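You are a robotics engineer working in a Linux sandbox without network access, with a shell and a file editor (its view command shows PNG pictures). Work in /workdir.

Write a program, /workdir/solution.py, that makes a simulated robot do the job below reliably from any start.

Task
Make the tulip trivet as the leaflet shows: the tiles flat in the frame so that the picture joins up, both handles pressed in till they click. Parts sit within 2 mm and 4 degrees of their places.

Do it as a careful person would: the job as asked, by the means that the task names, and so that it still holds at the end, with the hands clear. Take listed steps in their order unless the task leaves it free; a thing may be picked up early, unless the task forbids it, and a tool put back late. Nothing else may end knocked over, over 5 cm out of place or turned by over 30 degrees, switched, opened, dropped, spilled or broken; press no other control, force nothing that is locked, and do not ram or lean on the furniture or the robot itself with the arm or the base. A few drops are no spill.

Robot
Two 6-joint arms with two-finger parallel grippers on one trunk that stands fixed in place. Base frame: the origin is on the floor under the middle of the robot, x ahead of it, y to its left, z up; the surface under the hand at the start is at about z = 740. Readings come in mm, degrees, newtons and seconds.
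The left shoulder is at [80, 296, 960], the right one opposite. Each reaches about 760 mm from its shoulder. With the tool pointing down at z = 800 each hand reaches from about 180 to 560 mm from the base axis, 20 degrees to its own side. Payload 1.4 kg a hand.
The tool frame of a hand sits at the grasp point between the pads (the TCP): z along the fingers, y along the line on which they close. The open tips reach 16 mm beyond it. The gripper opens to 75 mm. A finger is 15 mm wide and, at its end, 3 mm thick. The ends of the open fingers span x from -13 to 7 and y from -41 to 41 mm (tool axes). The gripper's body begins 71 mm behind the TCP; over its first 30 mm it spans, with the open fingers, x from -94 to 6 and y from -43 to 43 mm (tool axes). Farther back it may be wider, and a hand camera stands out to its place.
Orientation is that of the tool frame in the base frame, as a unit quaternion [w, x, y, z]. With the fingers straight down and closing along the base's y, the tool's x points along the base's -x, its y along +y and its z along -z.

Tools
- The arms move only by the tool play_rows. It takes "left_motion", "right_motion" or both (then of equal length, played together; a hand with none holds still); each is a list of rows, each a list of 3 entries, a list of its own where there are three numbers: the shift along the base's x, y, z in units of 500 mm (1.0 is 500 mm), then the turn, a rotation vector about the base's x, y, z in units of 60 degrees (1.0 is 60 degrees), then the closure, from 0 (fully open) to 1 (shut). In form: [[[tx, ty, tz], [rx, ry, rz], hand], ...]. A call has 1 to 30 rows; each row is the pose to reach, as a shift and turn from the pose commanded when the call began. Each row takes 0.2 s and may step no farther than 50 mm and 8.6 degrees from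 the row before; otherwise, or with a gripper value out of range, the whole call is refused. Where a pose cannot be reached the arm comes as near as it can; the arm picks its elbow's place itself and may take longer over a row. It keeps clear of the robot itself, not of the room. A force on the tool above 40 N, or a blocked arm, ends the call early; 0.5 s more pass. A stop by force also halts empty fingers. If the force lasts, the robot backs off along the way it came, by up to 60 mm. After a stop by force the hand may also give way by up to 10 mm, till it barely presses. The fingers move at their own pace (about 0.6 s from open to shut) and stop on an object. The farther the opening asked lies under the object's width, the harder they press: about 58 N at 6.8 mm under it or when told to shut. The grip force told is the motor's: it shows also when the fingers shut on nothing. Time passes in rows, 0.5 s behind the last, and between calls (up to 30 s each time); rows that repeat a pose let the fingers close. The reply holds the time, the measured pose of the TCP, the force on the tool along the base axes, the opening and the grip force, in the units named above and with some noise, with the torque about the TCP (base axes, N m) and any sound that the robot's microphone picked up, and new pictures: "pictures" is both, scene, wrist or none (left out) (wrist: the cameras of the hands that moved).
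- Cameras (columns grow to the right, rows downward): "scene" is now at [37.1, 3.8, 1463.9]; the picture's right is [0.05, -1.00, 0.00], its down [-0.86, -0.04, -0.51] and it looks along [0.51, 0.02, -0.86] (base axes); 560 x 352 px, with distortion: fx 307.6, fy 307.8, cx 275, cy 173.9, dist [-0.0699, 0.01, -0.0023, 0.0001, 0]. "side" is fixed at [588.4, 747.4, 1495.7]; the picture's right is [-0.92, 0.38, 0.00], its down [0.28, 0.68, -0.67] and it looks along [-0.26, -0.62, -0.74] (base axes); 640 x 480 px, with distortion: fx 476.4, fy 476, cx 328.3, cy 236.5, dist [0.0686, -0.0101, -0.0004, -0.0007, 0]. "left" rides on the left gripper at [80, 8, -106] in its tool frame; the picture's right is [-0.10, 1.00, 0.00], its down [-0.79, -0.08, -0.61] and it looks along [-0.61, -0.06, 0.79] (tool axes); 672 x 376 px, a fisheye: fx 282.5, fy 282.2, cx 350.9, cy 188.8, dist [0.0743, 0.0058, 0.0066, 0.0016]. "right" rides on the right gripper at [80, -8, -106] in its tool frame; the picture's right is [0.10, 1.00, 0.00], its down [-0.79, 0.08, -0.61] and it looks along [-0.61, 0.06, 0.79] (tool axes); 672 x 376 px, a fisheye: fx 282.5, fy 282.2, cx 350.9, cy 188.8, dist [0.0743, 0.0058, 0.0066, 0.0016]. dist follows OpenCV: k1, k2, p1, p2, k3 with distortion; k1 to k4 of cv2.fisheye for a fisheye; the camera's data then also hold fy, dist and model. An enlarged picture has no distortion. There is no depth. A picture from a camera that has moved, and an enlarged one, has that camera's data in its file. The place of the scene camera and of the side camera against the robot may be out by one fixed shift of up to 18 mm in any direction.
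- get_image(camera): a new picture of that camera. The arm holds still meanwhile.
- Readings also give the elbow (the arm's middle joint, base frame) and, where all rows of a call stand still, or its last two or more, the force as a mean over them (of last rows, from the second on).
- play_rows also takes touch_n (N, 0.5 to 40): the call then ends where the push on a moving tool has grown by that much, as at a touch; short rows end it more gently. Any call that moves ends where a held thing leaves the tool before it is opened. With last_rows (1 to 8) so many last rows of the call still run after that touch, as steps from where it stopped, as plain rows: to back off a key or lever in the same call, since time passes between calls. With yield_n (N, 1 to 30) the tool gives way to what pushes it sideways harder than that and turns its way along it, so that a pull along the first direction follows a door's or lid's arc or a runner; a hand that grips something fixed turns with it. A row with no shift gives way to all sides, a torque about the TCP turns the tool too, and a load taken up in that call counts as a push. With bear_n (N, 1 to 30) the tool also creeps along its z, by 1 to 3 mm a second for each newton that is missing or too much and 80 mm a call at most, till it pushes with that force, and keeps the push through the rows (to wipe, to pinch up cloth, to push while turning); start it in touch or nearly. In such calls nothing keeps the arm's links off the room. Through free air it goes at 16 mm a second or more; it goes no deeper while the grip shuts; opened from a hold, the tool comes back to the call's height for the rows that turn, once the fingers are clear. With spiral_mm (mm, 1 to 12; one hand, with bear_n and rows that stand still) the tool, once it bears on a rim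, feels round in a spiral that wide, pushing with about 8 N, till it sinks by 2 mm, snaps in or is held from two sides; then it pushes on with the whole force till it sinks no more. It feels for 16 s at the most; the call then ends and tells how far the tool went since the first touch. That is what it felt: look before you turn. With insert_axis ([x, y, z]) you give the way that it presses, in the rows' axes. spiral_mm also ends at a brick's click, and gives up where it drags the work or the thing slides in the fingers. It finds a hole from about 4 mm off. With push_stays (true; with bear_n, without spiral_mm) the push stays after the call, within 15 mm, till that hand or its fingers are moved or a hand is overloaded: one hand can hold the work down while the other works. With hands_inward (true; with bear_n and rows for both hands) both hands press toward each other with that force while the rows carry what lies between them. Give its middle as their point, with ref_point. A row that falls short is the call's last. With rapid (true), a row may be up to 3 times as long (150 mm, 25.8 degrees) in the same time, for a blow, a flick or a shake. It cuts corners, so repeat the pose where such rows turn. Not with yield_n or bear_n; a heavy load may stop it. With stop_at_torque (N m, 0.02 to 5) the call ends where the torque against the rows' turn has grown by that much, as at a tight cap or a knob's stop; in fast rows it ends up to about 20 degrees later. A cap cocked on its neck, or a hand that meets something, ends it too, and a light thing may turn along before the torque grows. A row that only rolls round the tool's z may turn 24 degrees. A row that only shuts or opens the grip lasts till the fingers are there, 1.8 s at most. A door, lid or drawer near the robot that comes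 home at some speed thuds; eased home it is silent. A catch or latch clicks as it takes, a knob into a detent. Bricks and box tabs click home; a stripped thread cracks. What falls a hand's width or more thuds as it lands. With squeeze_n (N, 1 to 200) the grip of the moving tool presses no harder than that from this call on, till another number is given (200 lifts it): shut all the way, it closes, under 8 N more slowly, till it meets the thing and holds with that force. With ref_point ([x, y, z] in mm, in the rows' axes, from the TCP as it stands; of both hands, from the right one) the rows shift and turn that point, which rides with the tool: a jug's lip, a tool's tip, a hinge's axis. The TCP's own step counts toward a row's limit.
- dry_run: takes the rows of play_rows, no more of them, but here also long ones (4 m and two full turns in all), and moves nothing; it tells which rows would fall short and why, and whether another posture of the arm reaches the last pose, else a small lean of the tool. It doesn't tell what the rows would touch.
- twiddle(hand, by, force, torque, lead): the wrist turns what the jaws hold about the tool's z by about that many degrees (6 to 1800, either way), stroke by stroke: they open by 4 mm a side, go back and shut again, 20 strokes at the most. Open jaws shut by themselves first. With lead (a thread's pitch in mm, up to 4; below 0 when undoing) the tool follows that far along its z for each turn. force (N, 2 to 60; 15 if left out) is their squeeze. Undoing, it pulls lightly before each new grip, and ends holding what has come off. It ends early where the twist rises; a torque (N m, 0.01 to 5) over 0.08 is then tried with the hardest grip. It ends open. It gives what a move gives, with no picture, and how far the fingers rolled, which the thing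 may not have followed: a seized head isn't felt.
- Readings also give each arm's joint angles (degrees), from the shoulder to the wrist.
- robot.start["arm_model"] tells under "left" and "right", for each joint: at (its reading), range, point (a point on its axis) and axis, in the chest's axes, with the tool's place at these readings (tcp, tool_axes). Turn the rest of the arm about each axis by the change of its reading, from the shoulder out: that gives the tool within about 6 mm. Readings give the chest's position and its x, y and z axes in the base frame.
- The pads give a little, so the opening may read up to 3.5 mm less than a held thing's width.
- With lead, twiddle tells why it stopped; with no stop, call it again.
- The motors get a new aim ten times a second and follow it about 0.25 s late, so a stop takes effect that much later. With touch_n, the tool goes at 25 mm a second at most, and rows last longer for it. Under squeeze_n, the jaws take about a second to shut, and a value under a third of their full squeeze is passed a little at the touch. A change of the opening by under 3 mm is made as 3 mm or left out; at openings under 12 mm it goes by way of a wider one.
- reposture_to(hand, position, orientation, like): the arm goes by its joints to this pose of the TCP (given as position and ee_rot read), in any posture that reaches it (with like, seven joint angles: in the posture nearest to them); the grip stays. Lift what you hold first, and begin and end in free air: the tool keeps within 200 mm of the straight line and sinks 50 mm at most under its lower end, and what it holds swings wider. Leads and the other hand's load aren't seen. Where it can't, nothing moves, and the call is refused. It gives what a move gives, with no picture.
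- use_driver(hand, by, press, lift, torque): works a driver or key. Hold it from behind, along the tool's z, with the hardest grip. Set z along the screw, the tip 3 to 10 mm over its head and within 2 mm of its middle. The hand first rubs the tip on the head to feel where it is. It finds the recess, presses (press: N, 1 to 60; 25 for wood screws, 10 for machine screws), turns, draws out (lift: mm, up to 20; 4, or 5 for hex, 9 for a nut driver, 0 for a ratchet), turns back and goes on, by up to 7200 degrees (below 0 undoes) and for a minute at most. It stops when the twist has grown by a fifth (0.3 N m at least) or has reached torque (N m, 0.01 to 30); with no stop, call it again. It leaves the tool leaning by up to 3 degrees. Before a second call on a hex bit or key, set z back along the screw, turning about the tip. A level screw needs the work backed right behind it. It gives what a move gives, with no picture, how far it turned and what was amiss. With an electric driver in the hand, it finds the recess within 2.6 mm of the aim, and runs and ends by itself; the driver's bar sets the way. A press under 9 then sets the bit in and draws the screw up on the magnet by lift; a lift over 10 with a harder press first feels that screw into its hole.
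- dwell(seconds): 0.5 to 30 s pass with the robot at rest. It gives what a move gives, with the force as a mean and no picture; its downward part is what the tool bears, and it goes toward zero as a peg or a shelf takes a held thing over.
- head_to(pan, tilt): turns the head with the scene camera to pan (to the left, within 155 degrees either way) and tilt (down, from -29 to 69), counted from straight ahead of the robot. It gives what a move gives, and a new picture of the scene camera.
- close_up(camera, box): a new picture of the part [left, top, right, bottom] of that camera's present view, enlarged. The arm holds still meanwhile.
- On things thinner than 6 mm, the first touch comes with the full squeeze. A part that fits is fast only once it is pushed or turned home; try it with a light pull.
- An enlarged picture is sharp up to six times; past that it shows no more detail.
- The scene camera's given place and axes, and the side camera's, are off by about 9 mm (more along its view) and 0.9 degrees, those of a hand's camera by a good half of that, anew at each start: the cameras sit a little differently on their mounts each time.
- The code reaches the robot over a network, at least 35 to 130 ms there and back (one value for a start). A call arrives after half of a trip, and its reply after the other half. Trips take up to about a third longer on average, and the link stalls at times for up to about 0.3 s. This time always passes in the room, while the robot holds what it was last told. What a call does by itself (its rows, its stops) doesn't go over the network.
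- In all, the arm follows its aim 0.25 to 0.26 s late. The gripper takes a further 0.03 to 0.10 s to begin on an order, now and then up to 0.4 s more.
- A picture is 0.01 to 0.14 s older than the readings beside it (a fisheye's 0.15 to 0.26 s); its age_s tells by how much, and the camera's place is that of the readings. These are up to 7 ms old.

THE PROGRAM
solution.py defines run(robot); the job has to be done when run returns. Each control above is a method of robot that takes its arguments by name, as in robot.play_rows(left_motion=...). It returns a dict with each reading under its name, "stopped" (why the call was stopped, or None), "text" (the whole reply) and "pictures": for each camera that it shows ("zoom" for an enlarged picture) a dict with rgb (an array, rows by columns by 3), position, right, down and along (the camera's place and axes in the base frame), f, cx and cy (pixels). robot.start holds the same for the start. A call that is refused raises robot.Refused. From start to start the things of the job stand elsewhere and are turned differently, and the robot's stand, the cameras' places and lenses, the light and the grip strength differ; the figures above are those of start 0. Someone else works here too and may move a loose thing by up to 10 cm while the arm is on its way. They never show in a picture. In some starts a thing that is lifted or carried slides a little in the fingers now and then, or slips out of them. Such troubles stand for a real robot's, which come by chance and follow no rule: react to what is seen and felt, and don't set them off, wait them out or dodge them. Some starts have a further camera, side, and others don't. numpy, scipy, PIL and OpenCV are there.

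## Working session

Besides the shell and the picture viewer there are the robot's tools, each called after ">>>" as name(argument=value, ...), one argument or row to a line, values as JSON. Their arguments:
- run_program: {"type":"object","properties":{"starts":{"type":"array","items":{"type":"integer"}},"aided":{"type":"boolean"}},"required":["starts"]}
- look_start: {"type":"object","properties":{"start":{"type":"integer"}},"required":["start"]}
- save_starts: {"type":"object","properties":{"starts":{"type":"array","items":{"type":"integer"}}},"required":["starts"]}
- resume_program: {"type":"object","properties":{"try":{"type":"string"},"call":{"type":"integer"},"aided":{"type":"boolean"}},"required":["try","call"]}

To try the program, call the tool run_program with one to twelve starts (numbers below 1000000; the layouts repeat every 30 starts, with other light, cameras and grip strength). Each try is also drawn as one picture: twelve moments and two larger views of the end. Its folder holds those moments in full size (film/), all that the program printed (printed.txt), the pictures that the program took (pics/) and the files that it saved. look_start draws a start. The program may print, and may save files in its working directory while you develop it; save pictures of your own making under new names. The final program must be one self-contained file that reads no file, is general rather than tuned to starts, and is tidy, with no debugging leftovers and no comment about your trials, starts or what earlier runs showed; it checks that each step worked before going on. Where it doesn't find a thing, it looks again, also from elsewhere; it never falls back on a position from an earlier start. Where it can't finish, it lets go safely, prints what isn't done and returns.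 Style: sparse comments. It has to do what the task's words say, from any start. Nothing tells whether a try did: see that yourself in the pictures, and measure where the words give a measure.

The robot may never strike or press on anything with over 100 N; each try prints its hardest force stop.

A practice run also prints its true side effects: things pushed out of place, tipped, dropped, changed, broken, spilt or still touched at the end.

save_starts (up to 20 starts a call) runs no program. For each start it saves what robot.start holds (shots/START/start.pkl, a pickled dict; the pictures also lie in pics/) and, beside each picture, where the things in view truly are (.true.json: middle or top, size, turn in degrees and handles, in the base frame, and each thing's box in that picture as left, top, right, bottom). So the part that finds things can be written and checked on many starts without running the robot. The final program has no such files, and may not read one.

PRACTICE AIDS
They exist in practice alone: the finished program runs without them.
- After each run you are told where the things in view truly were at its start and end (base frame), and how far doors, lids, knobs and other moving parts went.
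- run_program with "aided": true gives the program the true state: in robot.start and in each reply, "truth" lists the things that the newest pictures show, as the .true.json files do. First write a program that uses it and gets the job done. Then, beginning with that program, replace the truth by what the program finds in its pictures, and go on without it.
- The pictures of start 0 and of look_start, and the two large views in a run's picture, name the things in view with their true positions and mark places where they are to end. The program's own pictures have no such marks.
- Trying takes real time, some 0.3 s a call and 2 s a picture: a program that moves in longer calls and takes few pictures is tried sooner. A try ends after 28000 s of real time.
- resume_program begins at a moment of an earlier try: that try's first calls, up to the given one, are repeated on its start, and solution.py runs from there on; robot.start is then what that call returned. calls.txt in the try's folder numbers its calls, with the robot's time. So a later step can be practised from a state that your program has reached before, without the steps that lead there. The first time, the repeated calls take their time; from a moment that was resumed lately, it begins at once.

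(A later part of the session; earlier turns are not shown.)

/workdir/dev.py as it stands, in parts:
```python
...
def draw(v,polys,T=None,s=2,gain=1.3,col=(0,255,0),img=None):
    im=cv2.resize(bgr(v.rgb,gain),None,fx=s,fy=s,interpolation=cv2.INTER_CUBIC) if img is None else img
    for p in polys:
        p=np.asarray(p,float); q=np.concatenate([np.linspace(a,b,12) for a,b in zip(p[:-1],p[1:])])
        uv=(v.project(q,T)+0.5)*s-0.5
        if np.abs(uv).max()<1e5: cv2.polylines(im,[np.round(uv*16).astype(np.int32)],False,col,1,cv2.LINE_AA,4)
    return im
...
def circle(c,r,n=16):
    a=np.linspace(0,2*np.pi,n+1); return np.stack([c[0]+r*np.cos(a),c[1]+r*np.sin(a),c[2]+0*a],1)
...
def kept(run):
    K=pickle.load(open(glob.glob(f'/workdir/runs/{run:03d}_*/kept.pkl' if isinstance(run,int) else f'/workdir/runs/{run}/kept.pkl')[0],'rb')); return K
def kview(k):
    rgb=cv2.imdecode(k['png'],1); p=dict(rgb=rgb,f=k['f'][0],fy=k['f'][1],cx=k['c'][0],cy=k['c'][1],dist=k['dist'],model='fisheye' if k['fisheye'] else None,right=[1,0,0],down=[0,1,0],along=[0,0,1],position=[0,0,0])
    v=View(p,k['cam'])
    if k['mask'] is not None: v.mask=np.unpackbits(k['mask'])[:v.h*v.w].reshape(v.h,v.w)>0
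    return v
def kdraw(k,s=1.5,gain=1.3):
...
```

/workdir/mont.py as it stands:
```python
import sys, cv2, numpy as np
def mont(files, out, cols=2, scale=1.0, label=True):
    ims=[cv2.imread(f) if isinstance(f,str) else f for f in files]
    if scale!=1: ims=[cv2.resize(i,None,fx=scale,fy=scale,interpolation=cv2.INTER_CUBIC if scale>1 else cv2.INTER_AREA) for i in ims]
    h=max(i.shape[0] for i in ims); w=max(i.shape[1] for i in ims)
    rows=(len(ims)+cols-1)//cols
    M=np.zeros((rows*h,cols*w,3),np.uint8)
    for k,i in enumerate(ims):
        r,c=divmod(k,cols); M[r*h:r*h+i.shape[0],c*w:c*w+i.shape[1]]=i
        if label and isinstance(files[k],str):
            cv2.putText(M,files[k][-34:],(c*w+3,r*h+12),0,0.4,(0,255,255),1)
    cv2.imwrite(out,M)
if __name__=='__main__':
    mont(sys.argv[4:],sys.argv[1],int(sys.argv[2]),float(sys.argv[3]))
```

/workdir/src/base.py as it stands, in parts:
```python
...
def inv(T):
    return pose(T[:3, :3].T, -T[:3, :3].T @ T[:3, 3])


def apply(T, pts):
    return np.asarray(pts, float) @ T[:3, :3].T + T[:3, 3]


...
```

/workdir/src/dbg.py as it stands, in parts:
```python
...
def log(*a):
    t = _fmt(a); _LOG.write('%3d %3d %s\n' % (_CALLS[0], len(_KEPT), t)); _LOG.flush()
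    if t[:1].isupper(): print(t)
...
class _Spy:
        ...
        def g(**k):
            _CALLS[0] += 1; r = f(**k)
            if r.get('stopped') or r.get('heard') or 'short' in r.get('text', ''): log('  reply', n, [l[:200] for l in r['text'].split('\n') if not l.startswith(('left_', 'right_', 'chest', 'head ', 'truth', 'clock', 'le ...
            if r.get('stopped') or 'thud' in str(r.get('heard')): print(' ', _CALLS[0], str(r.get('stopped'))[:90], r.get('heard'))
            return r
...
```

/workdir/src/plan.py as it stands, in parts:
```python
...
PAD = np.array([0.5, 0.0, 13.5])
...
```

>>> run_program(
  starts=[0,1,2,3,4,5],
  aided=true,
)

```text
start 0: the program ran to its end; ended at 1190 s after 486 calls; force stops 0; side effects: none; picture: runs/021_start0/film.png
truly, at the start (base frame, mm): yellow tulip tile middle [594.0, -252.0, 754.0], turned 151.0 degrees; red tulip tile middle [403.0, 259.0, 758.0], turned 159.0 degrees; purple tulip tile middle [450.0, 463.0, 755.0], turned -138.0 degrees; two-leaf tile middle [432.0, -180.0, 758.0], turned 104.0 degrees; stem tile middle [588.0, -51.0, 754.0], turned -90.0 degrees; one-leaf tile middle [523.0, 285.0, 758.0], turned 0.0 degrees; brass handle middle [444.0, 399.0, 773.0], turned 89.0 degrees; brass handle middle [458.0, -298.0, 756.0], turned -79.0 degrees; trivet frame middle [478.0, 80.0, 760.0], turned -90.0 degrees; kit board middle [478.0, 80.0, 752.0], turned -90.0 degrees
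truly, at the end (base frame, mm): yellow tulip tile middle [507.0, 139.0, 767.0], turned -90.0 degrees; red tulip tile middle [507.0, 80.0, 767.0], turned -90.0 degrees; purple tulip tile middle [507.0, 22.0, 767.0], turned -90.0 degrees; two-leaf tile middle [432.0, -180.0, 758.0], turned 104.0 degrees; stem tile middle [588.0, -51.0, 754.0], turned -90.0 degrees; one-leaf tile middle [523.0, 285.0, 758.0], turned 0.0 degrees; brass handle middle [444.0, 399.0, 773.0], turned 89.0 degrees; brass handle middle [458.0, -299.0, 756.0], turned -79.0 degrees
SEAT red tulip left 0 [0.09 0.44 0.96] -> [1.20 -0.59 -1.24] [-0.10 -0.54 -0.00] False
EASE red tulip [0.98 -0.63 -1.67] [-0.07 -0.39 -0.09] -> [0.43 -0.94 -0.64] [-0.12 -0.23 -0.00] True
SEAT yellow tulip left 0 [0.00 0.14 0.30] -> [-0.42 0.49 0.35] [0.15 0.04 0.09] True
SEAT purple tulip left 0 [-0.51 -0.31 -0.73] -> [0.86 0.57 -0.24] [-0.29 -0.06 -0.56] True
Setback: the stem is not where it was
Setback: the stem is not where it was
Setback: the stem is not where it was
Setback: the stem is not where it was
Setback: the stem is not where it was
Setback: the stem is not where it was
Setback: the stem is not where it was
Setback: the stem is not where it was
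Setback: the stem is not where it was
Setback: the stem is not where it was
Setback: the stem is not where it was
Setback: the stem is not where it was
Setback: the stem is not where it was
Setback: the stem is not where it was
Setback: the stem is not where it was
Setback: the stem is not where it was
Setback: the stem is not where it was
Setback: the stem is not where it was
Setback: the stem is not where it was
Setback: the stem is not where it was
Setback: the stem is not where it was
Setback: the stem is not where it was
Setback: the stem is not where it was
Setback: the stem is not where it was
Setback: the stem is not where it was
Setback: the stem is not where it was
Setback: the stem is not where it was
Setback: the stem is not where it was
Setback: the stem is not where it was
Setback: the stem is not where it was
Not done: stem, two-leaf, one-leaf, first handle, second handle
End: calls 486 real 899 cpu 119

start 1: the program ran to its end; ended at 872 s after 409 calls; force stops 0; side effects: none; picture: runs/021_start1/film.png
truly, at the start (base frame, mm): yellow tulip tile middle [590.0, -303.0, 754.0], turned -80.0 degrees; red tulip tile middle [365.0, 158.0, 754.0], turned 113.0 degrees; purple tulip tile middle [526.0, 313.0, 758.0], turned 54.0 degrees; two-leaf tile middle [416.0, -215.0, 758.0], turned -49.0 degrees; stem tile middle [523.0, -230.0, 758.0], turned 180.0 degrees; one-leaf tile middle [542.0, 194.0, 758.0], turned 125.0 degrees; brass handle middle [431.0, 333.0, 759.0], turned 43.0 degrees; brass handle middle [576.0, -380.0, 754.0], turned -7.0 degrees; trivet frame middle [478.0, -20.0, 760.0], turned -90.0 degrees; kit board middle [478.0, -20.0, 752.0], turned -90.0 degrees
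truly, at the end (base frame, mm): yellow tulip tile middle [506.0, 39.0, 767.0], turned -90.0 degrees; red tulip tile middle [507.0, -20.0, 767.0], turned -90.0 degrees; purple tulip tile middle [507.0, -78.0, 767.0], turned -90.0 degrees; two-leaf tile middle [448.0, 38.0, 767.0], turned -90.0 degrees; stem tile middle [449.0, -20.0, 767.0], turned -90.0 degrees; one-leaf tile middle [448.0, -77.0, 767.0], turned -90.0 degrees; brass handle middle [478.0, -131.0, 779.0], turned 90.0 degrees; brass handle middle [477.0, 91.0, 779.0], turned -90.0 degrees
SEAT red tulip left 0 [-0.11 -0.11 -0.21] -> [0.30 0.04 0.30] [-0.05 0.02 0.30] True
Setback: the yellow tulip is not where it was
Setback: the fingers do not get round the yellow tulip
Setback: the fingers do not get round the yellow tulip
SEAT yellow tulip right 0 [-0.24 0.15 0.78] -> [-1.36 -0.53 0.29] [-0.11 0.21 0.08] True
SEAT purple tulip left 2 [0.54 -0.53 1.17] -> [0.40 0.61 0.35] [0.18 0.04 -0.39] True
SEAT stem right 0 [-0.32 -0.28 -0.82] -> [0.80 -0.81 0.70] [-0.24 0.15 -0.50] True
SEAT two-leaf right 0 [-0.10 0.11 -0.13] -> [0.42 -0.37 0.14] [0.10 0.34 0.15] True
SEAT one-leaf right 0 [-0.04 0.44 0.55] -> [-0.06 0.21 0.75] [-0.04 0.24 0.07] True
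PRESS first handle right 18 [-0.70 -1.20 16.8] snap
PRESS second handle left 25 [6.0 -0.20 22.3] snap
The trivet is made.
End: calls 409 real 838 cpu 54

start 2: the program ran to its end; ended at 1067 s after 527 calls; force stops 0; side effects: none; picture: runs/021_start2/film.png
truly, at the start (base frame, mm): yellow tulip tile middle [575.0, -340.0, 758.0], turned -63.0 degrees; red tulip tile middle [424.0, 173.0, 758.0], turned 149.0 degrees; purple tulip tile middle [554.0, 282.0, 758.0], turned -115.0 degrees; two-leaf tile middle [475.0, -239.0, 758.0], turned 82.0 degrees; stem tile middle [548.0, -248.0, 758.0], turned 4.0 degrees; one-leaf tile middle [513.0, 158.0, 758.0], turned -25.0 degrees; brass handle middle [411.0, 320.0, 759.0], turned -124.0 degrees; brass handle middle [475.0, -330.0, 759.0], turned 3.0 degrees
truly, at the end (base frame, mm): yellow tulip tile middle [506.0, 39.0, 767.0], turned -90.0 degrees; red tulip tile middle [506.0, -20.0, 767.0], turned -90.0 degrees; purple tulip tile middle [507.0, -78.0, 767.0], turned -90.0 degrees; two-leaf tile middle [448.0, 38.0, 767.0], turned -90.0 degrees; stem tile middle [449.0, -20.0, 767.0], turned -90.0 degrees; one-leaf tile middle [449.0, -78.0, 767.0], turned -90.0 degrees; brass handle middle [477.0, 91.0, 779.0], turned -90.0 degrees; brass handle middle [478.0, -131.0, 779.0], turned 90.0 degrees
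SEAT red tulip left 1 [-0.05 0.17 -0.81] -> [-0.15 0.12 -0.37] [0.03 -0.13 0.04] True
SEAT yellow tulip right 0 [-0.41 0.13 -0.84] -> [-0.61 -0.48 -0.03] [-0.01 -0.01 0.18] True
SEAT purple tulip right 0 [0.15 0.24 0.82] -> [0.96 -0.16 -0.42] [-0.23 0.17 -0.52] True
Setback: the stem is not where it was
SEAT stem right 0 [-0.09 0.29 0.96] -> [1.16 -0.80 -0.55] [-0.09 -0.06 0.17] True
SEAT two-leaf right 1 [-0.13 0.56 -0.98] -> [0.09 -0.87 0.33] [0.17 -0.20 0.08] True
SEAT one-leaf left 0 [-0.82 0.18 -0.60] -> [1.04 0.01 0.09] [-0.53 0.07 0.32] True
Setback: the pins do not find their holes
Setback: the fingers do not get round the first handle
PRESS first handle right 18 [-0.80 -0.90 16.9] snap
Setback: the hands do not meet
PRESS second handle left 18 [-1.00 0.50 14.6] snap
The trivet is made.
End: calls 527 real 1105 cpu 74

start 3: the program ran to its end; ended at 863 s after 373 calls; force stops 0; side effects: none; picture: runs/021_start3/film.png
truly, at the start (base frame, mm): yellow tulip tile middle [572.0, -411.0, 758.0], turned 16.0 degrees; red tulip tile middle [365.0, 114.0, 754.0], turned -102.0 degrees; purple tulip tile middle [585.0, 194.0, 756.0], turned -124.0 degrees; two-leaf tile middle [553.0, -503.0, 755.0], turned -128.0 degrees; stem tile middle [585.0, -297.0, 756.0], turned 101.0 degrees; one-leaf tile middle [523.0, 85.0, 758.0], turned 0.0 degrees; brass handle middle [419.0, 258.0, 753.0], turned 88.0 degrees; brass handle middle [440.0, -470.0, 758.0], turned -175.0 degrees; trivet frame middle [478.0, -120.0, 760.0], turned -90.0 degrees; kit board middle [478.0, -120.0, 752.0], turned -90.0 degrees
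truly, at the end (base frame, mm): yellow tulip tile middle [507.0, -61.0, 767.0], turned -90.0 degrees; red tulip tile middle [507.0, -120.0, 767.0], turned -90.0 degrees; purple tulip tile middle [507.0, -178.0, 767.0], turned -90.0 degrees; two-leaf tile middle [449.0, -62.0, 767.0], turned -89.0 degrees; stem tile middle [449.0, -120.0, 767.0], turned -90.0 degrees; one-leaf tile middle [449.0, -178.0, 767.0], turned -90.0 degrees; brass handle middle [478.0, -231.0, 779.0], turned 90.0 degrees; brass handle middle [478.0, -9.0, 779.0], turned -90.0 degrees
SEAT red tulip right 0 [0.09 -0.29 0.11] -> [0.23 -0.40 -0.03] [-0.00 -0.13 -0.49] True
SEAT yellow tulip right 0 [0.84 -0.18 0.13] -> [-0.21 -0.34 0.59] [0.12 -0.09 -0.01] True
SEAT purple tulip right 0 [-0.59 0.47 -2.46] -> [-0.32 -0.06 0.53] [0.18 0.08 0.48] True
  112 stopped in row 8 (right hand): the held thing left the tool; the commanded pose is now the None
Setback: the stem slipped out
  150 stopped in row 19 (right hand): the held thing left the tool; the commanded pose is now th None
Setback: the stem slipped out
SEAT stem right 0 [-0.27 -0.20 -1.72] -> [0.61 -0.66 0.35] [-0.15 0.11 -0.12] True
SEAT two-leaf right 0 [0.05 -0.02 0.07] -> [0.40 -0.64 0.37] [0.09 0.49 0.90] True
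SEAT one-leaf right 0 [-0.05 -0.38 -0.33] -> [0.23 -0.75 0.99] [-0.15 0.05 -0.01] True
Room for first handle [-47.6 -342.4 -0.88] None
Setback: no grip reaches the first handle
PRESS first handle left 22 [-0.90 -1.20 19.5] snap
PRESS second handle right 31 [3.3 0.00 29.3] snap
The trivet is made.
End: calls 373 real 797 cpu 68

start 4: the program ran to its end; ended at 723 s after 332 calls; force stops 0; side effects: none; picture: runs/021_start4/film.png
truly, at the start (base frame, mm): yellow tulip tile middle [547.0, -307.0, 758.0], turned -34.0 degrees; red tulip tile middle [399.0, 227.0, 758.0], turned 107.0 degrees; purple tulip tile middle [362.0, 329.0, 754.0], turned 119.0 degrees; two-leaf tile middle [592.0, -400.0, 753.0], turned -155.0 degrees; stem tile middle [523.0, -230.0, 758.0], turned 180.0 degrees; one-leaf tile middle [557.0, 166.0, 758.0], turned 133.0 degrees; brass handle middle [495.0, 355.0, 754.0], turned 76.0 degrees; brass handle middle [415.0, -270.0, 759.0], turned 10.0 degrees; trivet frame middle [478.0, -20.0, 760.0], turned -90.0 degrees; kit board middle [478.0, -20.0, 752.0], turned -90.0 degrees; leaflet middle [733.0, 72.0, 873.0], turned -94.0 degrees
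truly, at the end (base frame, mm): yellow tulip tile middle [506.0, 38.0, 767.0], turned -90.0 degrees; red tulip tile middle [507.0, -20.0, 767.0], turned -90.0 degrees; purple tulip tile middle [506.0, -77.0, 767.0], turned -90.0 degrees; two-leaf tile middle [448.0, 39.0, 767.0], turned -90.0 degrees; stem tile middle [448.0, -20.0, 767.0], turned -90.0 degrees; one-leaf tile middle [448.0, -78.0, 767.0], turned -90.0 degrees; brass handle middle [477.0, -130.0, 779.0], turned 90.0 degrees; brass handle middle [477.0, 92.0, 779.0], turned -90.0 degrees
SEAT red tulip right 0 [-0.56 -0.42 -0.69] -> [0.10 -0.03 0.10] [-0.07 -0.03 0.54] True
SEAT yellow tulip right 0 [-0.03 -0.43 -0.85] -> [-1.00 -1.41 0.53] [0.08 -0.02 0.01] True
SEAT purple tulip right 0 [-0.25 0.60 -0.18] -> [-0.03 0.16 -0.14] [-0.20 0.10 -0.33] True
SEAT stem right 0 [-0.15 -0.45 0.74] -> [0.21 -0.99 0.58] [-0.13 0.22 -0.35] True
SEAT two-leaf right 0 [-0.67 -0.14 1.14] -> [-0.32 -0.41 0.21] [0.18 0.51 0.60] True
Setback: the fingers do not get round the one-leaf
SEAT one-leaf right 0 [0.27 -0.17 -0.06] -> [-0.91 -0.31 0.56] [-0.35 0.66 0.05] True
PRESS first handle left 37 [3.0 -3.3 30.6] snap
PRESS second handle right 22 [-0.60 -0.20 21.3] snap
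The trivet is made.
End: calls 332 real 676 cpu 46

start 5: the program ran to its end; ended at 839 s after 393 calls; force stops 0; side effects: none; picture: runs/021_start5/film.png
truly, at the start (base frame, mm): yellow tulip tile middle [411.0, -175.0, 758.0], turned -11.0 degrees; red tulip tile middle [475.0, 204.0, 758.0], turned -19.0 degrees; purple tulip tile middle [463.0, 402.0, 758.0], turned 165.0 degrees; two-leaf tile middle [554.0, -357.0, 754.0], turned -66.0 degrees; stem tile middle [565.0, -165.0, 758.0], turned -167.0 degrees; one-leaf tile middle [575.0, 239.0, 758.0], turned -142.0 degrees; brass handle middle [576.0, 367.0, 757.0], turned -178.0 degrees; brass handle middle [496.0, -227.0, 759.0], turned -93.0 degrees; trivet frame middle [478.0, 30.0, 760.0], turned -90.0 degrees; kit board middle [478.0, 30.0, 752.0], turned -90.0 degrees
truly, at the end (base frame, mm): yellow tulip tile middle [508.0, 88.0, 767.0], turned -90.0 degrees; red tulip tile middle [509.0, 30.0, 767.0], turned -90.0 degrees; purple tulip tile middle [508.0, -28.0, 767.0], turned -90.0 degrees; two-leaf tile middle [450.0, 89.0, 767.0], turned -90.0 degrees; stem tile middle [450.0, 30.0, 767.0], turned -90.0 degrees; one-leaf tile middle [450.0, -28.0, 767.0], turned -90.0 degrees; brass handle middle [479.0, -81.0, 779.0], turned 91.0 degrees; brass handle middle [479.0, 141.0, 779.0], turned -90.0 degrees
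SEAT red tulip left 0 [-0.08 -0.13 0.28] -> [0.46 -0.17 -0.14] [-0.06 -0.04 -0.82] True
SEAT yellow tulip left 0 [0.44 0.69 0.49] -> [-0.19 0.80 0.83] [0.11 -0.10 0.34] True
Setback: the purple tulip is not where it was
SEAT purple tulip right 0 [-0.38 -0.24 0.34] -> [0.27 0.61 -0.18] [-0.20 0.19 -0.49] True
SEAT stem right 0 [-0.59 -0.09 -2.06] -> [0.63 -0.87 0.40] [-0.10 0.06 -0.04] True
Setback: the two-leaf has shifted in the fingers
  166 stopped in row 10 (left hand): the held thing left the tool; the commanded pose is now the None
Setback: the two-leaf slipped out
Setback: the fingers do not get round the two-leaf
  193 stopped in row 18 (left hand): the held thing left the tool; the commanded pose is now the None
Setback: the two-leaf slipped out
SEAT two-leaf left 0 [0.61 -0.66 0.60] -> [-0.46 0.39 0.24] [0.05 -0.38 0.24] True
SEAT one-leaf left 0 [0.07 -0.33 -0.46] -> [0.92 0.38 -0.09] [-0.03 0.19 -0.32] True
Setback: the first handle is not where it was
PRESS first handle left 18 [3.4 -1.20 19.1] snap
PRESS second handle right 18 [1.60 1.00 18.2] snap
The trivet is made.
End: calls 393 real 823 cpu 70
```

```bash
cd /workdir && cat > lg.sh <<'E'
#!/bin/bash
# lg.sh RUN PATTERN [before] [after] [max]
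grep -v '  go \|  kit ' runs/$1/log.txt | grep -m ${5:-99} -B${3:-6} -A${4:-0} "$2" | cut -c1-${W:-190}
E
chmod +x lg.sh; grep -B14 -A12 -m1 'setback' runs/021_start0/log.txt | cut -c1-220; for s in 1 2 3 4 5; do echo "== $s"; grep 'press\|inserted' runs/021_start$s/log.txt | cut -c1-130; done
```

```text
100  54   spot purple tulip 0.97 [0.86 0.57 -0.24] [-0.29 -0.06 -0.56]
100  54 SEAT purple tulip left 0 [-0.51 -0.31 -0.73] -> [0.86 0.57 -0.24] [-0.29 -0.06 -0.56] True
100  54 plan stem right 12.68 67.00 lean 28.28 [0.00 0.00 1.34] False
103  54   go right [-0.92 -1.07 9.2] [1.48 0.72 -1.39] [-0.10 -0.17 -0.69 0.36 -0.01 -0.21]
104  54   kit right 0.97 [-1.80 -0.23 0.03] [-0.07 -0.53 -0.05] [1.07 3.4 2.02 0.33 0.68 0.28]
104  56   spot stem 0.90 [-0.53 0.94 0.47] [-0.26 0.31 -0.28]
104  56 plan stem right 12.01 67.00 lean 27.97 [0.00 0.00 1.34] False
105  56   go right [3.4 1.99 6.9] [0.71 -1.12 0.17] [-0.10 -0.17 -0.69 0.36 -0.01 -0.21]
106  56   kit right 0.82 [0.01 -1.33 0.54] [0.22 -0.16 0.08] [0.24 0.42 0.18 0.24 0.14 0.29]
106  58   spot stem 0.70 [-0.74 -1.34 0.45] [0.04 -0.04 0.17]
106  58   at grip [4.2 2.05 6.9] [0.87 -1.16 0.07]
107  58   go right [0.16 -0.34 -1.01] [0.03 -0.00 0.09] [-0.09 0.27 -1.08 0.86 -0.09 -0.25]
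108  58   kit right 0.86 [-0.04 -0.01 0.29] [0.06 -0.09 0.19] [0.24 0.34 0.17 0.18 0.13 0.25]
108  60   spot stem 0.00 [-0.55 0.36 0.11] [0.29 0.05 0.49]
108  60 setback: the stem is not where it was
116  60 survey {'two-le': ([-46.0, -260.0, 9.0], 1), 'one-le': ([44.0, 205.0, 11.0], 0), 'stem': ([113.0, -131.0, 5.0], 22), 'first ': ([-36.0, 317.0, 40.0], 0), 'second': ([-15.0, -363.0, 8.0], 79)}
116  60 plan stem right 14.60 67.00 lean 28.36 [0.00 0.00 1.34] False
118  60   go right [0.05 0.62 0.89] [-0.08 -0.12 -0.06] [-0.07 0.27 -1.18 0.97 -0.13 -0.30]
119  60   kit right 0.93 [-1.00 -0.51 0.32] [-0.06 -0.04 -0.08] [0.51 0.44 0.54 0.36 0.16 0.32]
119  62   spot stem 0.89 [-0.84 -0.45 0.77] [-0.01 0.31 0.05]
119  62 plan stem right 13.68 67.00 lean 28.05 [0.00 0.00 1.34] False
120  62   go right [2.15 0.33 3.5] [0.39 -0.27 -0.10] [-0.10 0.29 -1.13 0.94 -0.06 -0.27]
121  62   kit right 0.82 [-0.01 -0.08 0.14] [-0.00 -0.20 0.10] [0.28 0.48 0.21 0.25 0.14 0.32]
121  64   spot stem 0.62 [0.19 0.09 -0.33] [-0.28 -0.12 -0.29]
121  64   at grip [1.96 -0.02 4.0] [0.63 -0.25 0.24]
122  64   go right [0.80 0.55 1.54] [0.30 -0.24 0.15] [-0.05 0.22 -0.73 0.75 -0.14 -0.24]
123  64   go right [-0.78 -0.09 -0.15] [-0.21 0.01 -0.11] [-0.04 0.37 -0.91 0.94 -0.23 -0.28]
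== 1
281 147   inserted [-0.20 3.6 1.58] [-5.4 -0.17 0.74]
284 149   press 14 [-0.67 1.49 0.52] [-4.2 0.08 0.16] [-0.80 0.00 12.3] 
285 149   press 18 [-0.47 0.78 -0.61] [-4.3 0.19 0.04] [-0.70 -1.20 16.8] snap
343 180   inserted [-2.26 0.99 9.4] [1.88 0.07 1.71]
367 196   inserted [-0.53 -2.49 5.7] [2.76 0.11 0.17]
393 212   inserted [-0.32 -2.37 1.74] [3.3 -0.26 -1.51]
396 214   press 14 [-2.63 -3.4 -0.58] [4.6 0.41 -1.38] [4.8 -1.40 11.3] 
397 214   press 18 [-4.0 -4.1 -2.09] [4.5 0.40 -1.62] [4.9 -1.50 15.7] 
398 214   press 22 [-6.4 -3.7 -4.8] [4.7 0.75 -1.72] [3.3 -0.30 17.2] 
399 214   press 25 [-6.3 -4.1 -6.8] [4.7 0.72 -1.84] [6.0 -0.20 22.3] snap
== 2
250 129   inserted [-0.04 0.74 9.1] [1.33 0.05 3.00]
296 157   inserted [0.24 -1.39 7.4] [1.85 -0.04 2.89]
312 169   inserted [0.19 -0.52 6.9] [-1.89 0.17 2.84]
402 210   inserted [0.23 3.1 1.65] [-4.4 -0.16 0.15]
405 212   press 14 [-0.63 2.98 0.30] [-4.2 0.04 0.01] [1.40 -0.20 13.1] 
406 212   press 18 [-1.54 2.89 -1.29] [-4.2 0.05 0.12] [-0.80 -0.90 16.9] snap
514 265   inserted [-1.60 -2.69 1.57] [-2.62 0.86 2.34]
517 267   press 14 [-4.0 -1.47 -1.21] [-2.47 1.55 2.15] [1.30 -1.60 9.4] 
518 267   press 18 [-4.3 -1.72 -3.4] [-2.55 1.80 2.01] [-1.00 0.50 14.6] snap
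== 3
294 161   inserted [0.02 -3.6 1.86] [6.8 -0.63 0.23]
297 163   press 14 [-3.00 -2.17 -1.28] [7.1 0.30 -0.09] [-1.10 1.00 11.7] 
298 163   press 18 [-4.0 -1.47 -3.2] [7.2 0.54 -0.19] [3.1 -2.70 17.5] 
299 163   press 22 [-4.7 -0.95 -5.9] [7.3 0.65 -0.17] [-0.90 -1.20 19.5] snap
355 192   inserted [0.06 2.57 1.66] [-5.5 -0.08 -0.02]
358 194   press 14 [-0.29 2.37 0.14] [-6.1 0.07 -0.25] [-2.00 -0.10 12.0] 
359 194   press 18 [-0.08 2.15 -1.25] [-6.3 0.07 -0.36] [1.80 -0.30 16.1] 
360 194   press 22 [-0.07 1.27 -2.33] [-6.4 0.08 -0.47] [1.20 -0.40 20.8] 
361 194   press 25 [-0.27 1.08 -3.2] [-6.4 0.19 -0.46] [1.20 0.90 23.6] 
362 194   press 28 [-1.53 1.01 -4.7] [-6.6 0.42 -0.55] [-0.10 -0.10 24.7] 
363 194   press 31 [-1.61 0.51 -6.4] [-6.7 0.53 -0.54] [3.3 0.00 29.3] snap
== 4
255 143   inserted [-0.02 -2.73 1.48] [3.8 -0.39 -0.38]
258 145   press 14 [-0.49 -2.47 -0.08] [3.6 -0.84 -0.34] [3.4 -1.50 11.0] 
259 145   press 18 [-1.23 -2.02 -0.87] [3.3 -1.29 -0.35] [1.80 -1.10 15.1] 
260 145   press 22 [-0.30 -1.46 -2.57] [3.3 -2.08 -0.20] [3.4 -3.1 17.7] 
261 145   press 25 [-2.49 -0.41 -4.8] [3.2 -2.18 -0.21] [1.70 -2.60 21.7] 
262 145   press 28 [-3.7 0.29 -5.5] [2.91 -2.86 -0.33] [0.40 -1.20 23.6] 
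263 145   press 31 [-4.2 0.31 -6.4] [2.79 -3.3 -0.20] [1.90 -2.10 27.9] 
264 145   press 34 [-6.3 1.32 -11.3] [2.68 -3.8 -0.19] [2.30 -3.2 28.1] 
265 145   press 37 [-7.0 0.39 -14.3] [2.25 -4.3 -0.33] [3.0 -3.3 30.6] snap
317 172   inserted [0.30 2.29 1.55] [-2.09 0.11 -0.59]
320 174   press 14 [-0.33 2.36 0.42] [-3.5 0.03 0.41] [-3.0 -1.40 12.7] 
321 174   press 18 [-0.83 2.45 -0.19] [-3.6 0.13 0.51] [-2.10 -1.40 16.7] 
322 174   press 22 [-0.63 2.12 -1.79] [-3.8 0.24 0.49] [-0.60 -0.20 21.3] snap
== 5
296 147   inserted [-0.29 -1.40 1.64] [1.10 -0.27 -0.60]
299 149   press 14 [-0.40 -2.36 -0.03] [2.39 -0.54 -0.90] [0.90 -1.00 13.1] 
300 149   press 18 [-0.60 -2.75 -1.53] [2.39 -0.54 -0.90] [3.4 -1.20 19.1] snap
379 196   inserted [-0.42 2.76 1.70] [-5.6 -0.34 0.84]
382 198   press 14 [-2.25 2.51 -0.01] [-6.4 -0.39 2.74] [1.20 1.00 13.5] 
383 198   press 18 [-3.7 1.90 -2.41] [-6.7 -0.15 3.0] [1.60 1.00 18.2] snap
```

```bash
cd /workdir && awk '$1>=214 && $1<=322' runs/021_start2/log.txt | cut -c1-170 | grep -v "  go " | sed 's/first handle//' | head -90
```

```text
214 110   gripped 6.10 53.70
217 110   kit right 0.91 [-1.89 3.1 0.10] [-0.25 -0.44 -0.12] [0.29 0.66 0.29 0.10 0.16 0.20]
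218 112   spot right  0.91 False [-1.39 0.12 0.48] [-0.28 -0.16 0.60]
219 112   kit left 0.89 [-0.23 -0.65 0.08] [-0.04 -0.01 0.17] [0.75 2.74 0.66 0.09 0.17 0.13]
220 114   spot left  0.92 True [1.02 -0.28 -0.17] [-1.33 -1.15 -1.48]
224 114   kit left 0.79 [0.90 -0.17 -0.15] [0.08 0.20 -0.05] [0.14 0.08 0.11 0.03 0.07 0.04]
227 115   kit right 0.98 [-0.00 0.16 0.84] [-0.40 -0.30 -0.11] [0.21 0.36 0.06 0.04 0.10 0.04]
228 117   spot right  1.00 False [-0.01 -0.39 0.08] [3.2 -0.15 1.36]
229 117   kit left 0.79 [-0.45 0.31 0.02] [-0.02 -0.22 -0.00] [0.17 0.08 0.12 0.03 0.08 0.05]
230 119   spot left  0.84 True [2.04 0.62 -3.4] [-2.04 -0.02 -0.76]
230 119   at hover [4.2 -0.37 4.3] [0.61 -0.43 0.61] [-27.4 43.5 78.1 43.1 8.0 30.6]
234 119   kit right 1.00 [-0.18 -0.05 -0.10] [-0.03 -0.01 0.04] [0.21 0.37 0.05 0.04 0.10 0.04]
235 121   spot right  0.98 False [-1.99 -0.43 2.96] [1.59 0.14 0.65]
236 121   kit left 0.77 [-0.55 0.09 -0.11] [-0.05 -0.09 0.05] [0.12 0.08 0.13 0.03 0.08 0.04]
237 123   spot left  0.94 True [0.54 0.28 -0.19] [-1.87 0.07 -1.09]
237 123   at hover [-1.58 0.52 1.56] [-0.24 0.31 -0.42] [-27.2 43.3 79.8 41.8 7.1 30.0]
243 123   kit right 0.98 [-0.34 0.52 0.11] [0.03 -0.04 0.09] [0.20 0.36 0.05 0.04 0.10 0.04]
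244 125   spot right  0.99 False [0.32 0.14 -0.43] [1.57 -0.22 0.85]
245 125   kit left 0.79 [0.81 0.29 -0.53] [-0.10 -0.03 0.06] [0.14 0.08 0.13 0.03 0.08 0.04]
246 127   spot left  0.86 True [-0.16 -0.54 -0.16] [-1.79 0.07 -1.61]
246 127   at hover [-0.37 -0.27 -1.49] [-0.21 0.02 -0.85] [-27.4 43.6 79.7 41.6 7.5 30.3]
249 127   kit right 0.98 [-0.01 0.32 -0.16] [-0.08 -0.13 0.04] [0.20 0.37 0.05 0.04 0.10 0.04]
250 129   spot right  0.93 False [-0.22 -0.26 2.24] [1.65 0.19 2.82]
250 129   inserted [-0.04 0.74 9.1] [1.33 0.05 3.00]
251 129   kit right 0.98 [-0.21 0.17 -0.07] [-0.04 -0.09 0.00] [0.20 0.36 0.05 0.04 0.10 0.04]
252 131   spot right  0.92 False [0.04 -0.37 -0.01] [0.82 0.12 0.28]
254 131   kit right 0.97 [0.13 0.13 -0.06] [-0.04 0.03 0.02] [0.20 0.36 0.05 0.04 0.10 0.04]
255 133   spot right  0.95 False [-1.06 0.37 -2.77] [-0.01 -0.23 -1.27]
256 133   kit left 0.76 [-0.85 -0.11 -1.15] [0.09 0.01 0.03] [0.16 0.08 0.12 0.03 0.08 0.05]
257 135   spot left  0.99 True [1.74 1.11 -0.05] [-1.80 0.06 0.28]
257 135   at hover [1.31 1.65 1.66] [-1.80 -0.17 -0.92] [-26.4 42.1 81.3 39.8 4.9 27.6]
263 135   kit right 0.98 [-0.30 0.31 0.06] [0.05 -0.00 -0.03] [0.20 0.36 0.05 0.04 0.10 0.04]
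264 137   spot right  0.98 False [-0.57 -1.69 2.62] [1.58 -0.18 -0.28]
265 137   kit left 0.77 [0.44 -0.25 1.17] [-0.16 -0.09 -0.06] [0.15 0.09 0.13 0.03 0.08 0.05]
266 139   spot left  0.92 True [-0.92 1.64 -0.10] [-1.57 0.05 -0.02]
266 139   at hover [-0.47 0.22 5.0] [-0.04 -0.41 -0.27] [-27.2 43.0 79.8 41.5 7.0 29.0]
269 139   kit right 0.98 [-0.14 -0.00 -0.06] [0.02 -0.07 0.01] [0.20 0.36 0.05 0.04 0.10 0.04]
270 141   spot right  0.99 False [0.62 -1.04 -0.77] [1.26 0.04 0.11]
271 141   kit left 0.74 [0.21 0.25 0.37] [0.04 -0.01 0.02] [0.14 0.08 0.13 0.03 0.08 0.04]
272 143   spot left  0.84 True [1.80 0.43 -3.4] [-1.81 0.03 -1.26]
272 143   at hover [2.79 -0.57 -3.8] [-0.47 -0.13 -1.17] [-27.2 43.8 79.5 41.2 7.0 29.3]
275 143   kit right 0.98 [-0.15 0.72 -0.15] [-0.13 0.08 0.11] [0.20 0.37 0.05 0.04 0.10 0.04]
276 145   spot right  0.99 False [-2.13 -0.66 3.0] [2.26 0.10 1.33]
277 145   kit left 0.76 [-0.52 -0.30 0.06] [0.07 0.02 0.05] [0.14 0.08 0.12 0.03 0.07 0.04]
278 147   spot left  0.77 True [3.7 1.75 3.6] [-1.77 -0.12 0.83]
278 147   at hover [1.10 0.55 6.3] [0.41 0.11 2.20] [-27.4 43.3 79.5 42.3 7.5 30.6]
283 147   kit right 0.98 [-0.09 0.07 0.20] [0.12 -0.13 0.05] [0.20 0.37 0.05 0.04 0.10 0.04]
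284 149   spot right  0.96 False [-3.5 -1.43 -3.5] [1.07 0.09 -0.46]
285 149   kit left 0.77 [0.01 0.20 0.03] [-0.06 0.04 -0.04] [0.13 0.09 0.14 0.03 0.08 0.04]
286 151   spot left  0.98 True [0.17 0.70 -0.20] [-1.39 0.07 -1.20]
286 151   at hover [-3.7 -0.96 -4.7] [0.05 0.30 -1.68] [-27.6 43.6 80.7 40.5 7.1 28.6]
289 151   kit right 0.97 [-0.26 0.41 -0.13] [-0.03 -0.08 0.04] [0.20 0.37 0.05 0.04 0.10 0.04]
290 153   spot right  0.98 False [0.05 -1.08 -0.01] [1.93 -0.16 0.80]
291 153   kit left 0.73 [0.32 -0.37 -0.11] [-0.03 0.01 0.02] [0.15 0.08 0.13 0.03 0.08 0.04]
292 155   spot left  0.86 True [0.10 0.53 -0.15] [-2.36 0.07 -2.13]
292 155   at hover [1.02 -1.17 -0.09] [-0.70 -0.52 -1.18] [-27.3 43.4 80.1 40.8 7.5 30.1]
295 155   kit right 0.99 [-0.14 0.06 0.08] [-0.03 -0.03 0.02] [0.19 0.37 0.05 0.04 0.10 0.04]
296 157   spot right  0.90 False [0.66 0.69 1.03] [2.39 0.05 3.5]
296 157   inserted [0.24 -1.39 7.4] [1.85 -0.04 2.89]
297 157   kit right 0.98 [-0.01 0.04 -0.05] [-0.03 -0.01 0.02] [0.20 0.37 0.05 0.04 0.10 0.04]
298 159   spot right  0.95 False [-0.08 -1.02 0.10] [2.15 0.06 -0.70]
300 159   kit right 0.97 [-0.15 0.23 -0.03] [-0.15 -0.11 -0.11] [0.19 0.37 0.05 0.04 0.10 0.04]
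301 161   spot right  0.96 False [-1.46 0.59 -2.52] [-2.14 -0.09 -0.87]
302 161   kit left 0.73 [-0.45 0.42 -1.41] [0.00 0.07 0.03] [0.15 0.08 0.14 0.03 0.09 0.05]
303 163   spot left  0.98 True [1.83 0.49 -0.02] [-1.71 0.04 0.22]
303 163   at hover [0.94 -0.33 1.03] [-3.7 -0.05 -0.77] [-26.0 41.7 82.3 38.7 3.4 27.9]
305 163   kit right 0.96 [-0.18 0.41 -0.06] [-0.05 -0.09 0.02] [0.19 0.37 0.05 0.04 0.10 0.04]
306 165   spot right  0.99 False [-1.01 -0.74 2.89] [1.70 -0.09 0.17]
307 165   kit left 0.73 [0.09 0.00 1.24] [0.11 -0.12 0.03] [0.13 0.08 0.13 0.03 0.08 0.04]
308 167   spot left  0.85 True [1.20 0.43 -3.4] [-1.95 0.00 -0.92]
308 167   at hover [0.75 -0.28 -0.09] [-0.31 -0.12 -0.72] [-27.2 43.4 79.5 41.7 6.9 29.2]
311 167   kit right 0.99 [-0.15 0.29 -0.03] [0.15 -0.08 0.10] [0.19 0.37 0.05 0.04 0.10 0.04]
312 169   spot right  0.91 False [0.16 1.34 2.92] [-1.77 0.31 2.96]
312 169   inserted [0.19 -0.52 6.9] [-1.89 0.17 2.84]
313 169   kit right 0.99 [-0.11 0.25 -0.03] [0.02 -0.06 0.02] [0.19 0.37 0.05 0.04 0.10 0.04]
314 171   spot right  0.91 False [-0.02 -0.09 0.12] [0.54 0.08 0.09]
315 171 setback: the pins do not find their holes
322 171   kit left 0.80 [-1.04 8.1 5.4] [0.68 -0.17 -0.10] [0.44 1.44 1.27 0.12 0.41 0.07]
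```

```bash
cd /workdir && python3 - <<'E'
exec(open('dev.py').read())
K=kept('021_start2'); ims=[]
for i in (124,126,128,154,156,168):
    k=K[i]; v=kview(k); im=kdraw(k,0.66)
    im=draw(v,[circle([x,y,14],4.5) for x in (-32,32) for y in (-111,111)],None,0.66,col=(0,0,255),img=im)
    ims.append(cv2.copyMakeBorder(im,0,max(0,444-im.shape[0]),0,max(0,444-im.shape[1]),0)[:444,:444])
mont(ims,'v/a.png',3)
E
```

```text
(no output)
```

View /workdir/v/a.png

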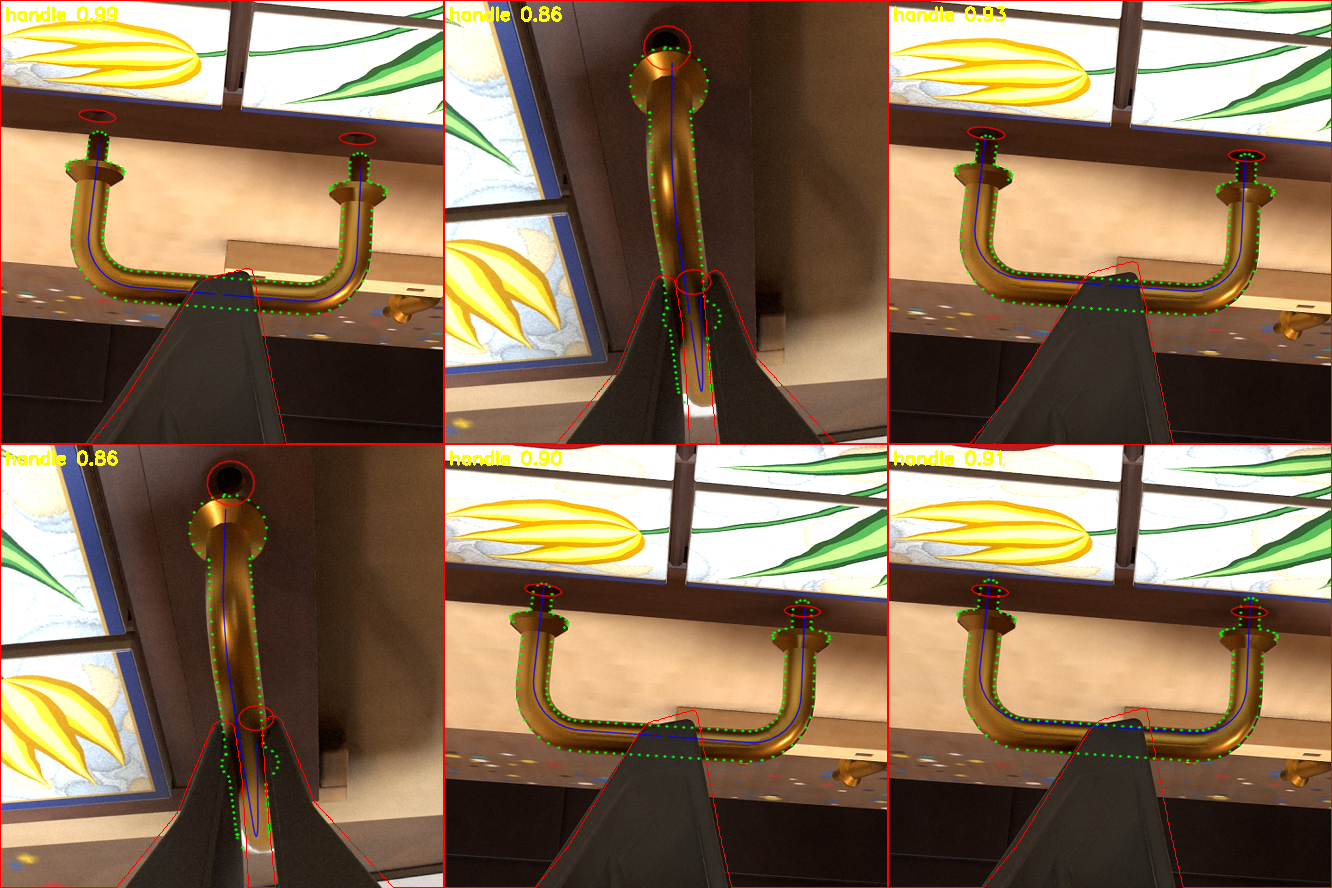

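```bash
cd /workdir && python3 - <<'E'
exec(open('dev.py').read())
import re
for s in (1,2,3,4,5):
    K=kept('021_start%d'%s)
    for l in open('runs/021_start%d/log.txt'%s):
        if 'PRESS' in l:
            n=int(l.split()[1]); hand=l.split()[5]
            for i in range(n-1,0,-1):
                if K[i]['tag']=='kit' and K[i]['arm']['hand']==hand and K[i+1]['tag']=='handle': break
            a=K[i]['arm']; g=inv(K[i+1]['M'])@a['pose']
            print(s,l.strip()[8:],'| pad',apply(g,PAD),'z',g[:3,2],'q',a['q'].round())
E
for s in 1 2 3 4 5; do echo "== $s"; W=170 ./lg.sh 021_start$s 'setback' 3 | sed 's/first handle/h1/;s/second handle/h2/'; done
```

```text
1 PRESS first handle right 18 [-0.70 -1.20 16.8] snap | pad [ 5.09  0.5  -1.08] z [ 0.27 -0.   -0.96] q [ 22.  44.  80.  44.  -5. -18.]
1 PRESS second handle left 25 [6.0 -0.20 22.3] snap | pad [-1.83 -0.98 -4.2 ] z [-0.28 -0.02 -0.96] q [-29.  40.  86.  34.  10.  29.]
2 PRESS first handle right 18 [-0.80 -0.90 16.9] snap | pad [-0.85 -1.02 -2.6 ] z [ 0.25 -0.01 -0.97] q [ 23.  42.  84.  40.  -5. -20.]
2 PRESS second handle left 18 [-1.00 0.50 14.6] snap | pad [ 5.17 -0.03  1.45] z [-0.51  0.01 -0.86] q [-30.  31. 105.  14.  14.  30.]
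3 PRESS first handle left 22 [-0.90 -1.20 19.5] snap | pad [3.31 0.05 3.96] z [-0.52  0.   -0.86] q [-40.  45.  79.  31.  18.  38.]
3 PRESS second handle right 31 [3.3 0.00 29.3] snap | pad [-0.17  0.75 -5.29] z [ 0.01 -0.01 -1.  ] q [  8.  46.  77.  52.   2. -12.]
4 PRESS first handle left 37 [3.0 -3.3 30.6] snap | pad [-10.46  -0.06   1.79] z [-0.26 -0.01 -0.97] q [-26.  47.  73.  47.   5.  28.]
4 PRESS second handle right 22 [-0.60 -0.20 21.3] snap | pad [-1.3   0.48 -2.15] z [ 0.25 -0.   -0.97] q [ 22.  42.  83.  42.  -3. -19.]
5 PRESS first handle left 18 [3.4 -1.20 19.1] snap | pad [ 1.45  0.1  -3.76] z [ 0.01  0.01 -1.  ] q [-18.  55.  61.  63.  -4.  18.]
5 PRESS second handle right 18 [1.60 1.00 18.2] snap | pad [-2.25 -0.06 -0.74] z [ 0.5  -0.01 -0.86] q [ 31.  35.  99.  20. -14. -29.]
== 1
 58  32   at grip [0.34 0.54 0.39] [-0.17 -0.16 0.10]
 59  32   gripped 53.10 22.50
 62  34   spot yellow tulip 0.57 [1.97 0.02 -0.76] [0.14 -0.21 0.19]
 62  34 setback: the yellow tulip is not where it was
--
 90  44   reply play_rows left hand out of reach, approached as far as the arm can: row 1 (row 1: the arm would meet the robot's body; short by 4.0 mm and 2.0 degrees)
 91  46   spot yellow tulip 0.89 [0.03 0.17 0.05] [0.15 0.13 0.32]
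 91  46   at grip [0.88 0.26 5.1] [1.14 -1.00 -1.41]
 91  46 setback: the fingers do not get round the yellow tulip
--
101  48   reply play_rows left hand out of reach, approached as far as the arm can: row 7 (row 7: the arm would meet the robot's body; short by 10.0 mm and 1.0 degrees)
102  50   spot yellow tulip 0.92 [0.10 -0.69 -0.45] [0.42 -0.17 0.31]
102  50   at grip [-1.17 3.6 35.3] [0.02 0.14 -0.50]
102  50 setback: the fingers do not get round the yellow tulip
== 2
103  52   spot stem 0.98 [-3.6 -30.3 1.10] [0.12 0.08 -0.49]
103  52 plan stem right 0.56 67.00 lean 10.05 [0.00 0.00 -1.59] False
105  54   spot stem 0.02 [5.4 27.0 -15.1] [3.1 12.6 17.5]
105  54 setback: the stem is not where it was
--
312 169   spot right h1 0.91 False [0.16 1.34 2.92] [-1.77 0.31 2.96]
312 169   inserted [0.19 -0.52 6.9] [-1.89 0.17 2.84]
314 171   spot right h1 0.91 False [-0.02 -0.09 0.12] [0.54 0.08 0.09]
315 171 setback: the pins do not find their holes
--
341 177   reply play_rows left hand out of reach, approached as far as the arm can: row 6 (row 6: the arm would meet the robot's body; short by 4.0 mm and 0.0 degrees)
343 179   spot left h1 0.92 False [-1.05 -0.78 0.16] [0.20 0.12 -0.17]
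343 179   at grip [0.45 1.28 40.6] [0.07 0.11 -0.10]
343 179 setback: the fingers do not get round the h1
--
447 234   spot right h2 0.67 True [0.78 3.7 -0.15] [-0.20 -0.09 -0.09]
447 234   at meeting [22.5 -12.1 -124.7] [-3.2 -4.0 -6.2] 101.25
448 234   reply play_rows right hand out of reach, approached as far as the arm can: row 1 (row 1: joint 4 at its end (1 is at the shoulder); short by 24.0 mm and 1.0 deg
448 234 setback: the hands do not meet
== 3
110  66   at grip [-0.74 -0.57 0.45] [-0.01 0.12 0.06]
111  66   gripped 53.00 21.00
112  66   reply play_rows stopped in row 8 (right hand): the held thing left the tool; the commanded pose is now the measured one
112  66 setback: the stem slipped out
--
148  82   at grip [-0.16 0.40 0.02] [-0.27 0.04 -0.01]
149  82   gripped 53.20 20.70
150  82   reply play_rows stopped in row 19 (right hand): the held thing left the tool; the commanded pose is now the measured one
150  82 setback: the stem slipped out
--
234 130   spot one-leaf 0.98 [0.23 -0.75 0.99] [-0.15 0.05 -0.01]
234 130 SEAT one-leaf right 0 [-0.05 -0.38 -0.33] -> [0.23 -0.75 0.99] [-0.15 0.05 -0.01] True
234 130 Room for h1 [-47.6 -342.4 -0.88] None
234 130 setback: no grip reaches the h1
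== 4
151  86 plan one-leaf left 3.22 67.00 lean 9.77 [0.00 0.00 -1.59] True
153  88   spot one-leaf 0.93 [0.02 -0.26 -0.28] [-0.03 0.14 -0.08]
153  88   at grip [3.4 -0.45 16.2] [-0.08 -1.43 -0.05]
153  88 setback: the fingers do not get round the one-leaf
== 5
 76  42   gripped 53.10 22.20
 79  44   spot purple tulip 0.87 [0.78 1.12 -0.44] [0.43 0.08 0.70]
 88  46   spot purple tulip 0.61 [2.05 -0.53 -1.98] [-2.86 -6.8 -3.4]
 88  46 setback: the purple tulip is not where it was
--
139  76   at grip [0.77 -0.02 -1.06] [-0.20 -0.18 0.05]
140  76   gripped 53.30 24.00
143  78   spot two-leaf 0.88 [1.28 -1.40 -0.23] [-0.48 -0.32 0.92]
143  78 setback: the two-leaf has shifted in the fingers
--
164  86   at grip [0.34 -0.34 0.11] [-0.05 0.23 0.02]
165  86   gripped 53.20 24.70
166  86   reply play_rows stopped in row 10 (left hand): the held thing left the tool; the commanded pose is now the measured one
166  86 setback: the two-leaf slipped out
--
177  88   reply play_rows left hand out of reach, approached as far as the arm can: row 9 (row 9: the arm would meet the robot's body; short by 8.0 mm and 1.0 degrees)
178  90   spot two-leaf 0.98 [0.28 -0.38 -1.13] [-0.82 -0.54 0.23]
178  90   at grip [6.1 -10.4 48.3] [0.57 -1.80 -2.66]
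178  90 setback: the fingers do not get round the two-leaf
--
191  94   at grip [0.07 0.72 0.49] [0.11 -0.08 -0.24]
192  94   gripped 53.10 23.70
193  94   reply play_rows stopped in row 18 (left hand): the held thing left the tool; the commanded pose is now the measured one
193  94 setback: the two-leaf slipped out
--
229 114 SEAT one-leaf left 0 [0.07 -0.33 -0.46] -> [0.92 0.38 -0.09] [-0.03 0.19 -0.32] True
229 114 plan h1 right 5.17 24.00 lean 0.00 [17.1 -2.72 0.37] False
234 116   spot right h1 0.55 False [-23.9 85.5 -2.51] [6.1 -3.6 1.34]
234 116 setback: the h1 is not where it was
```

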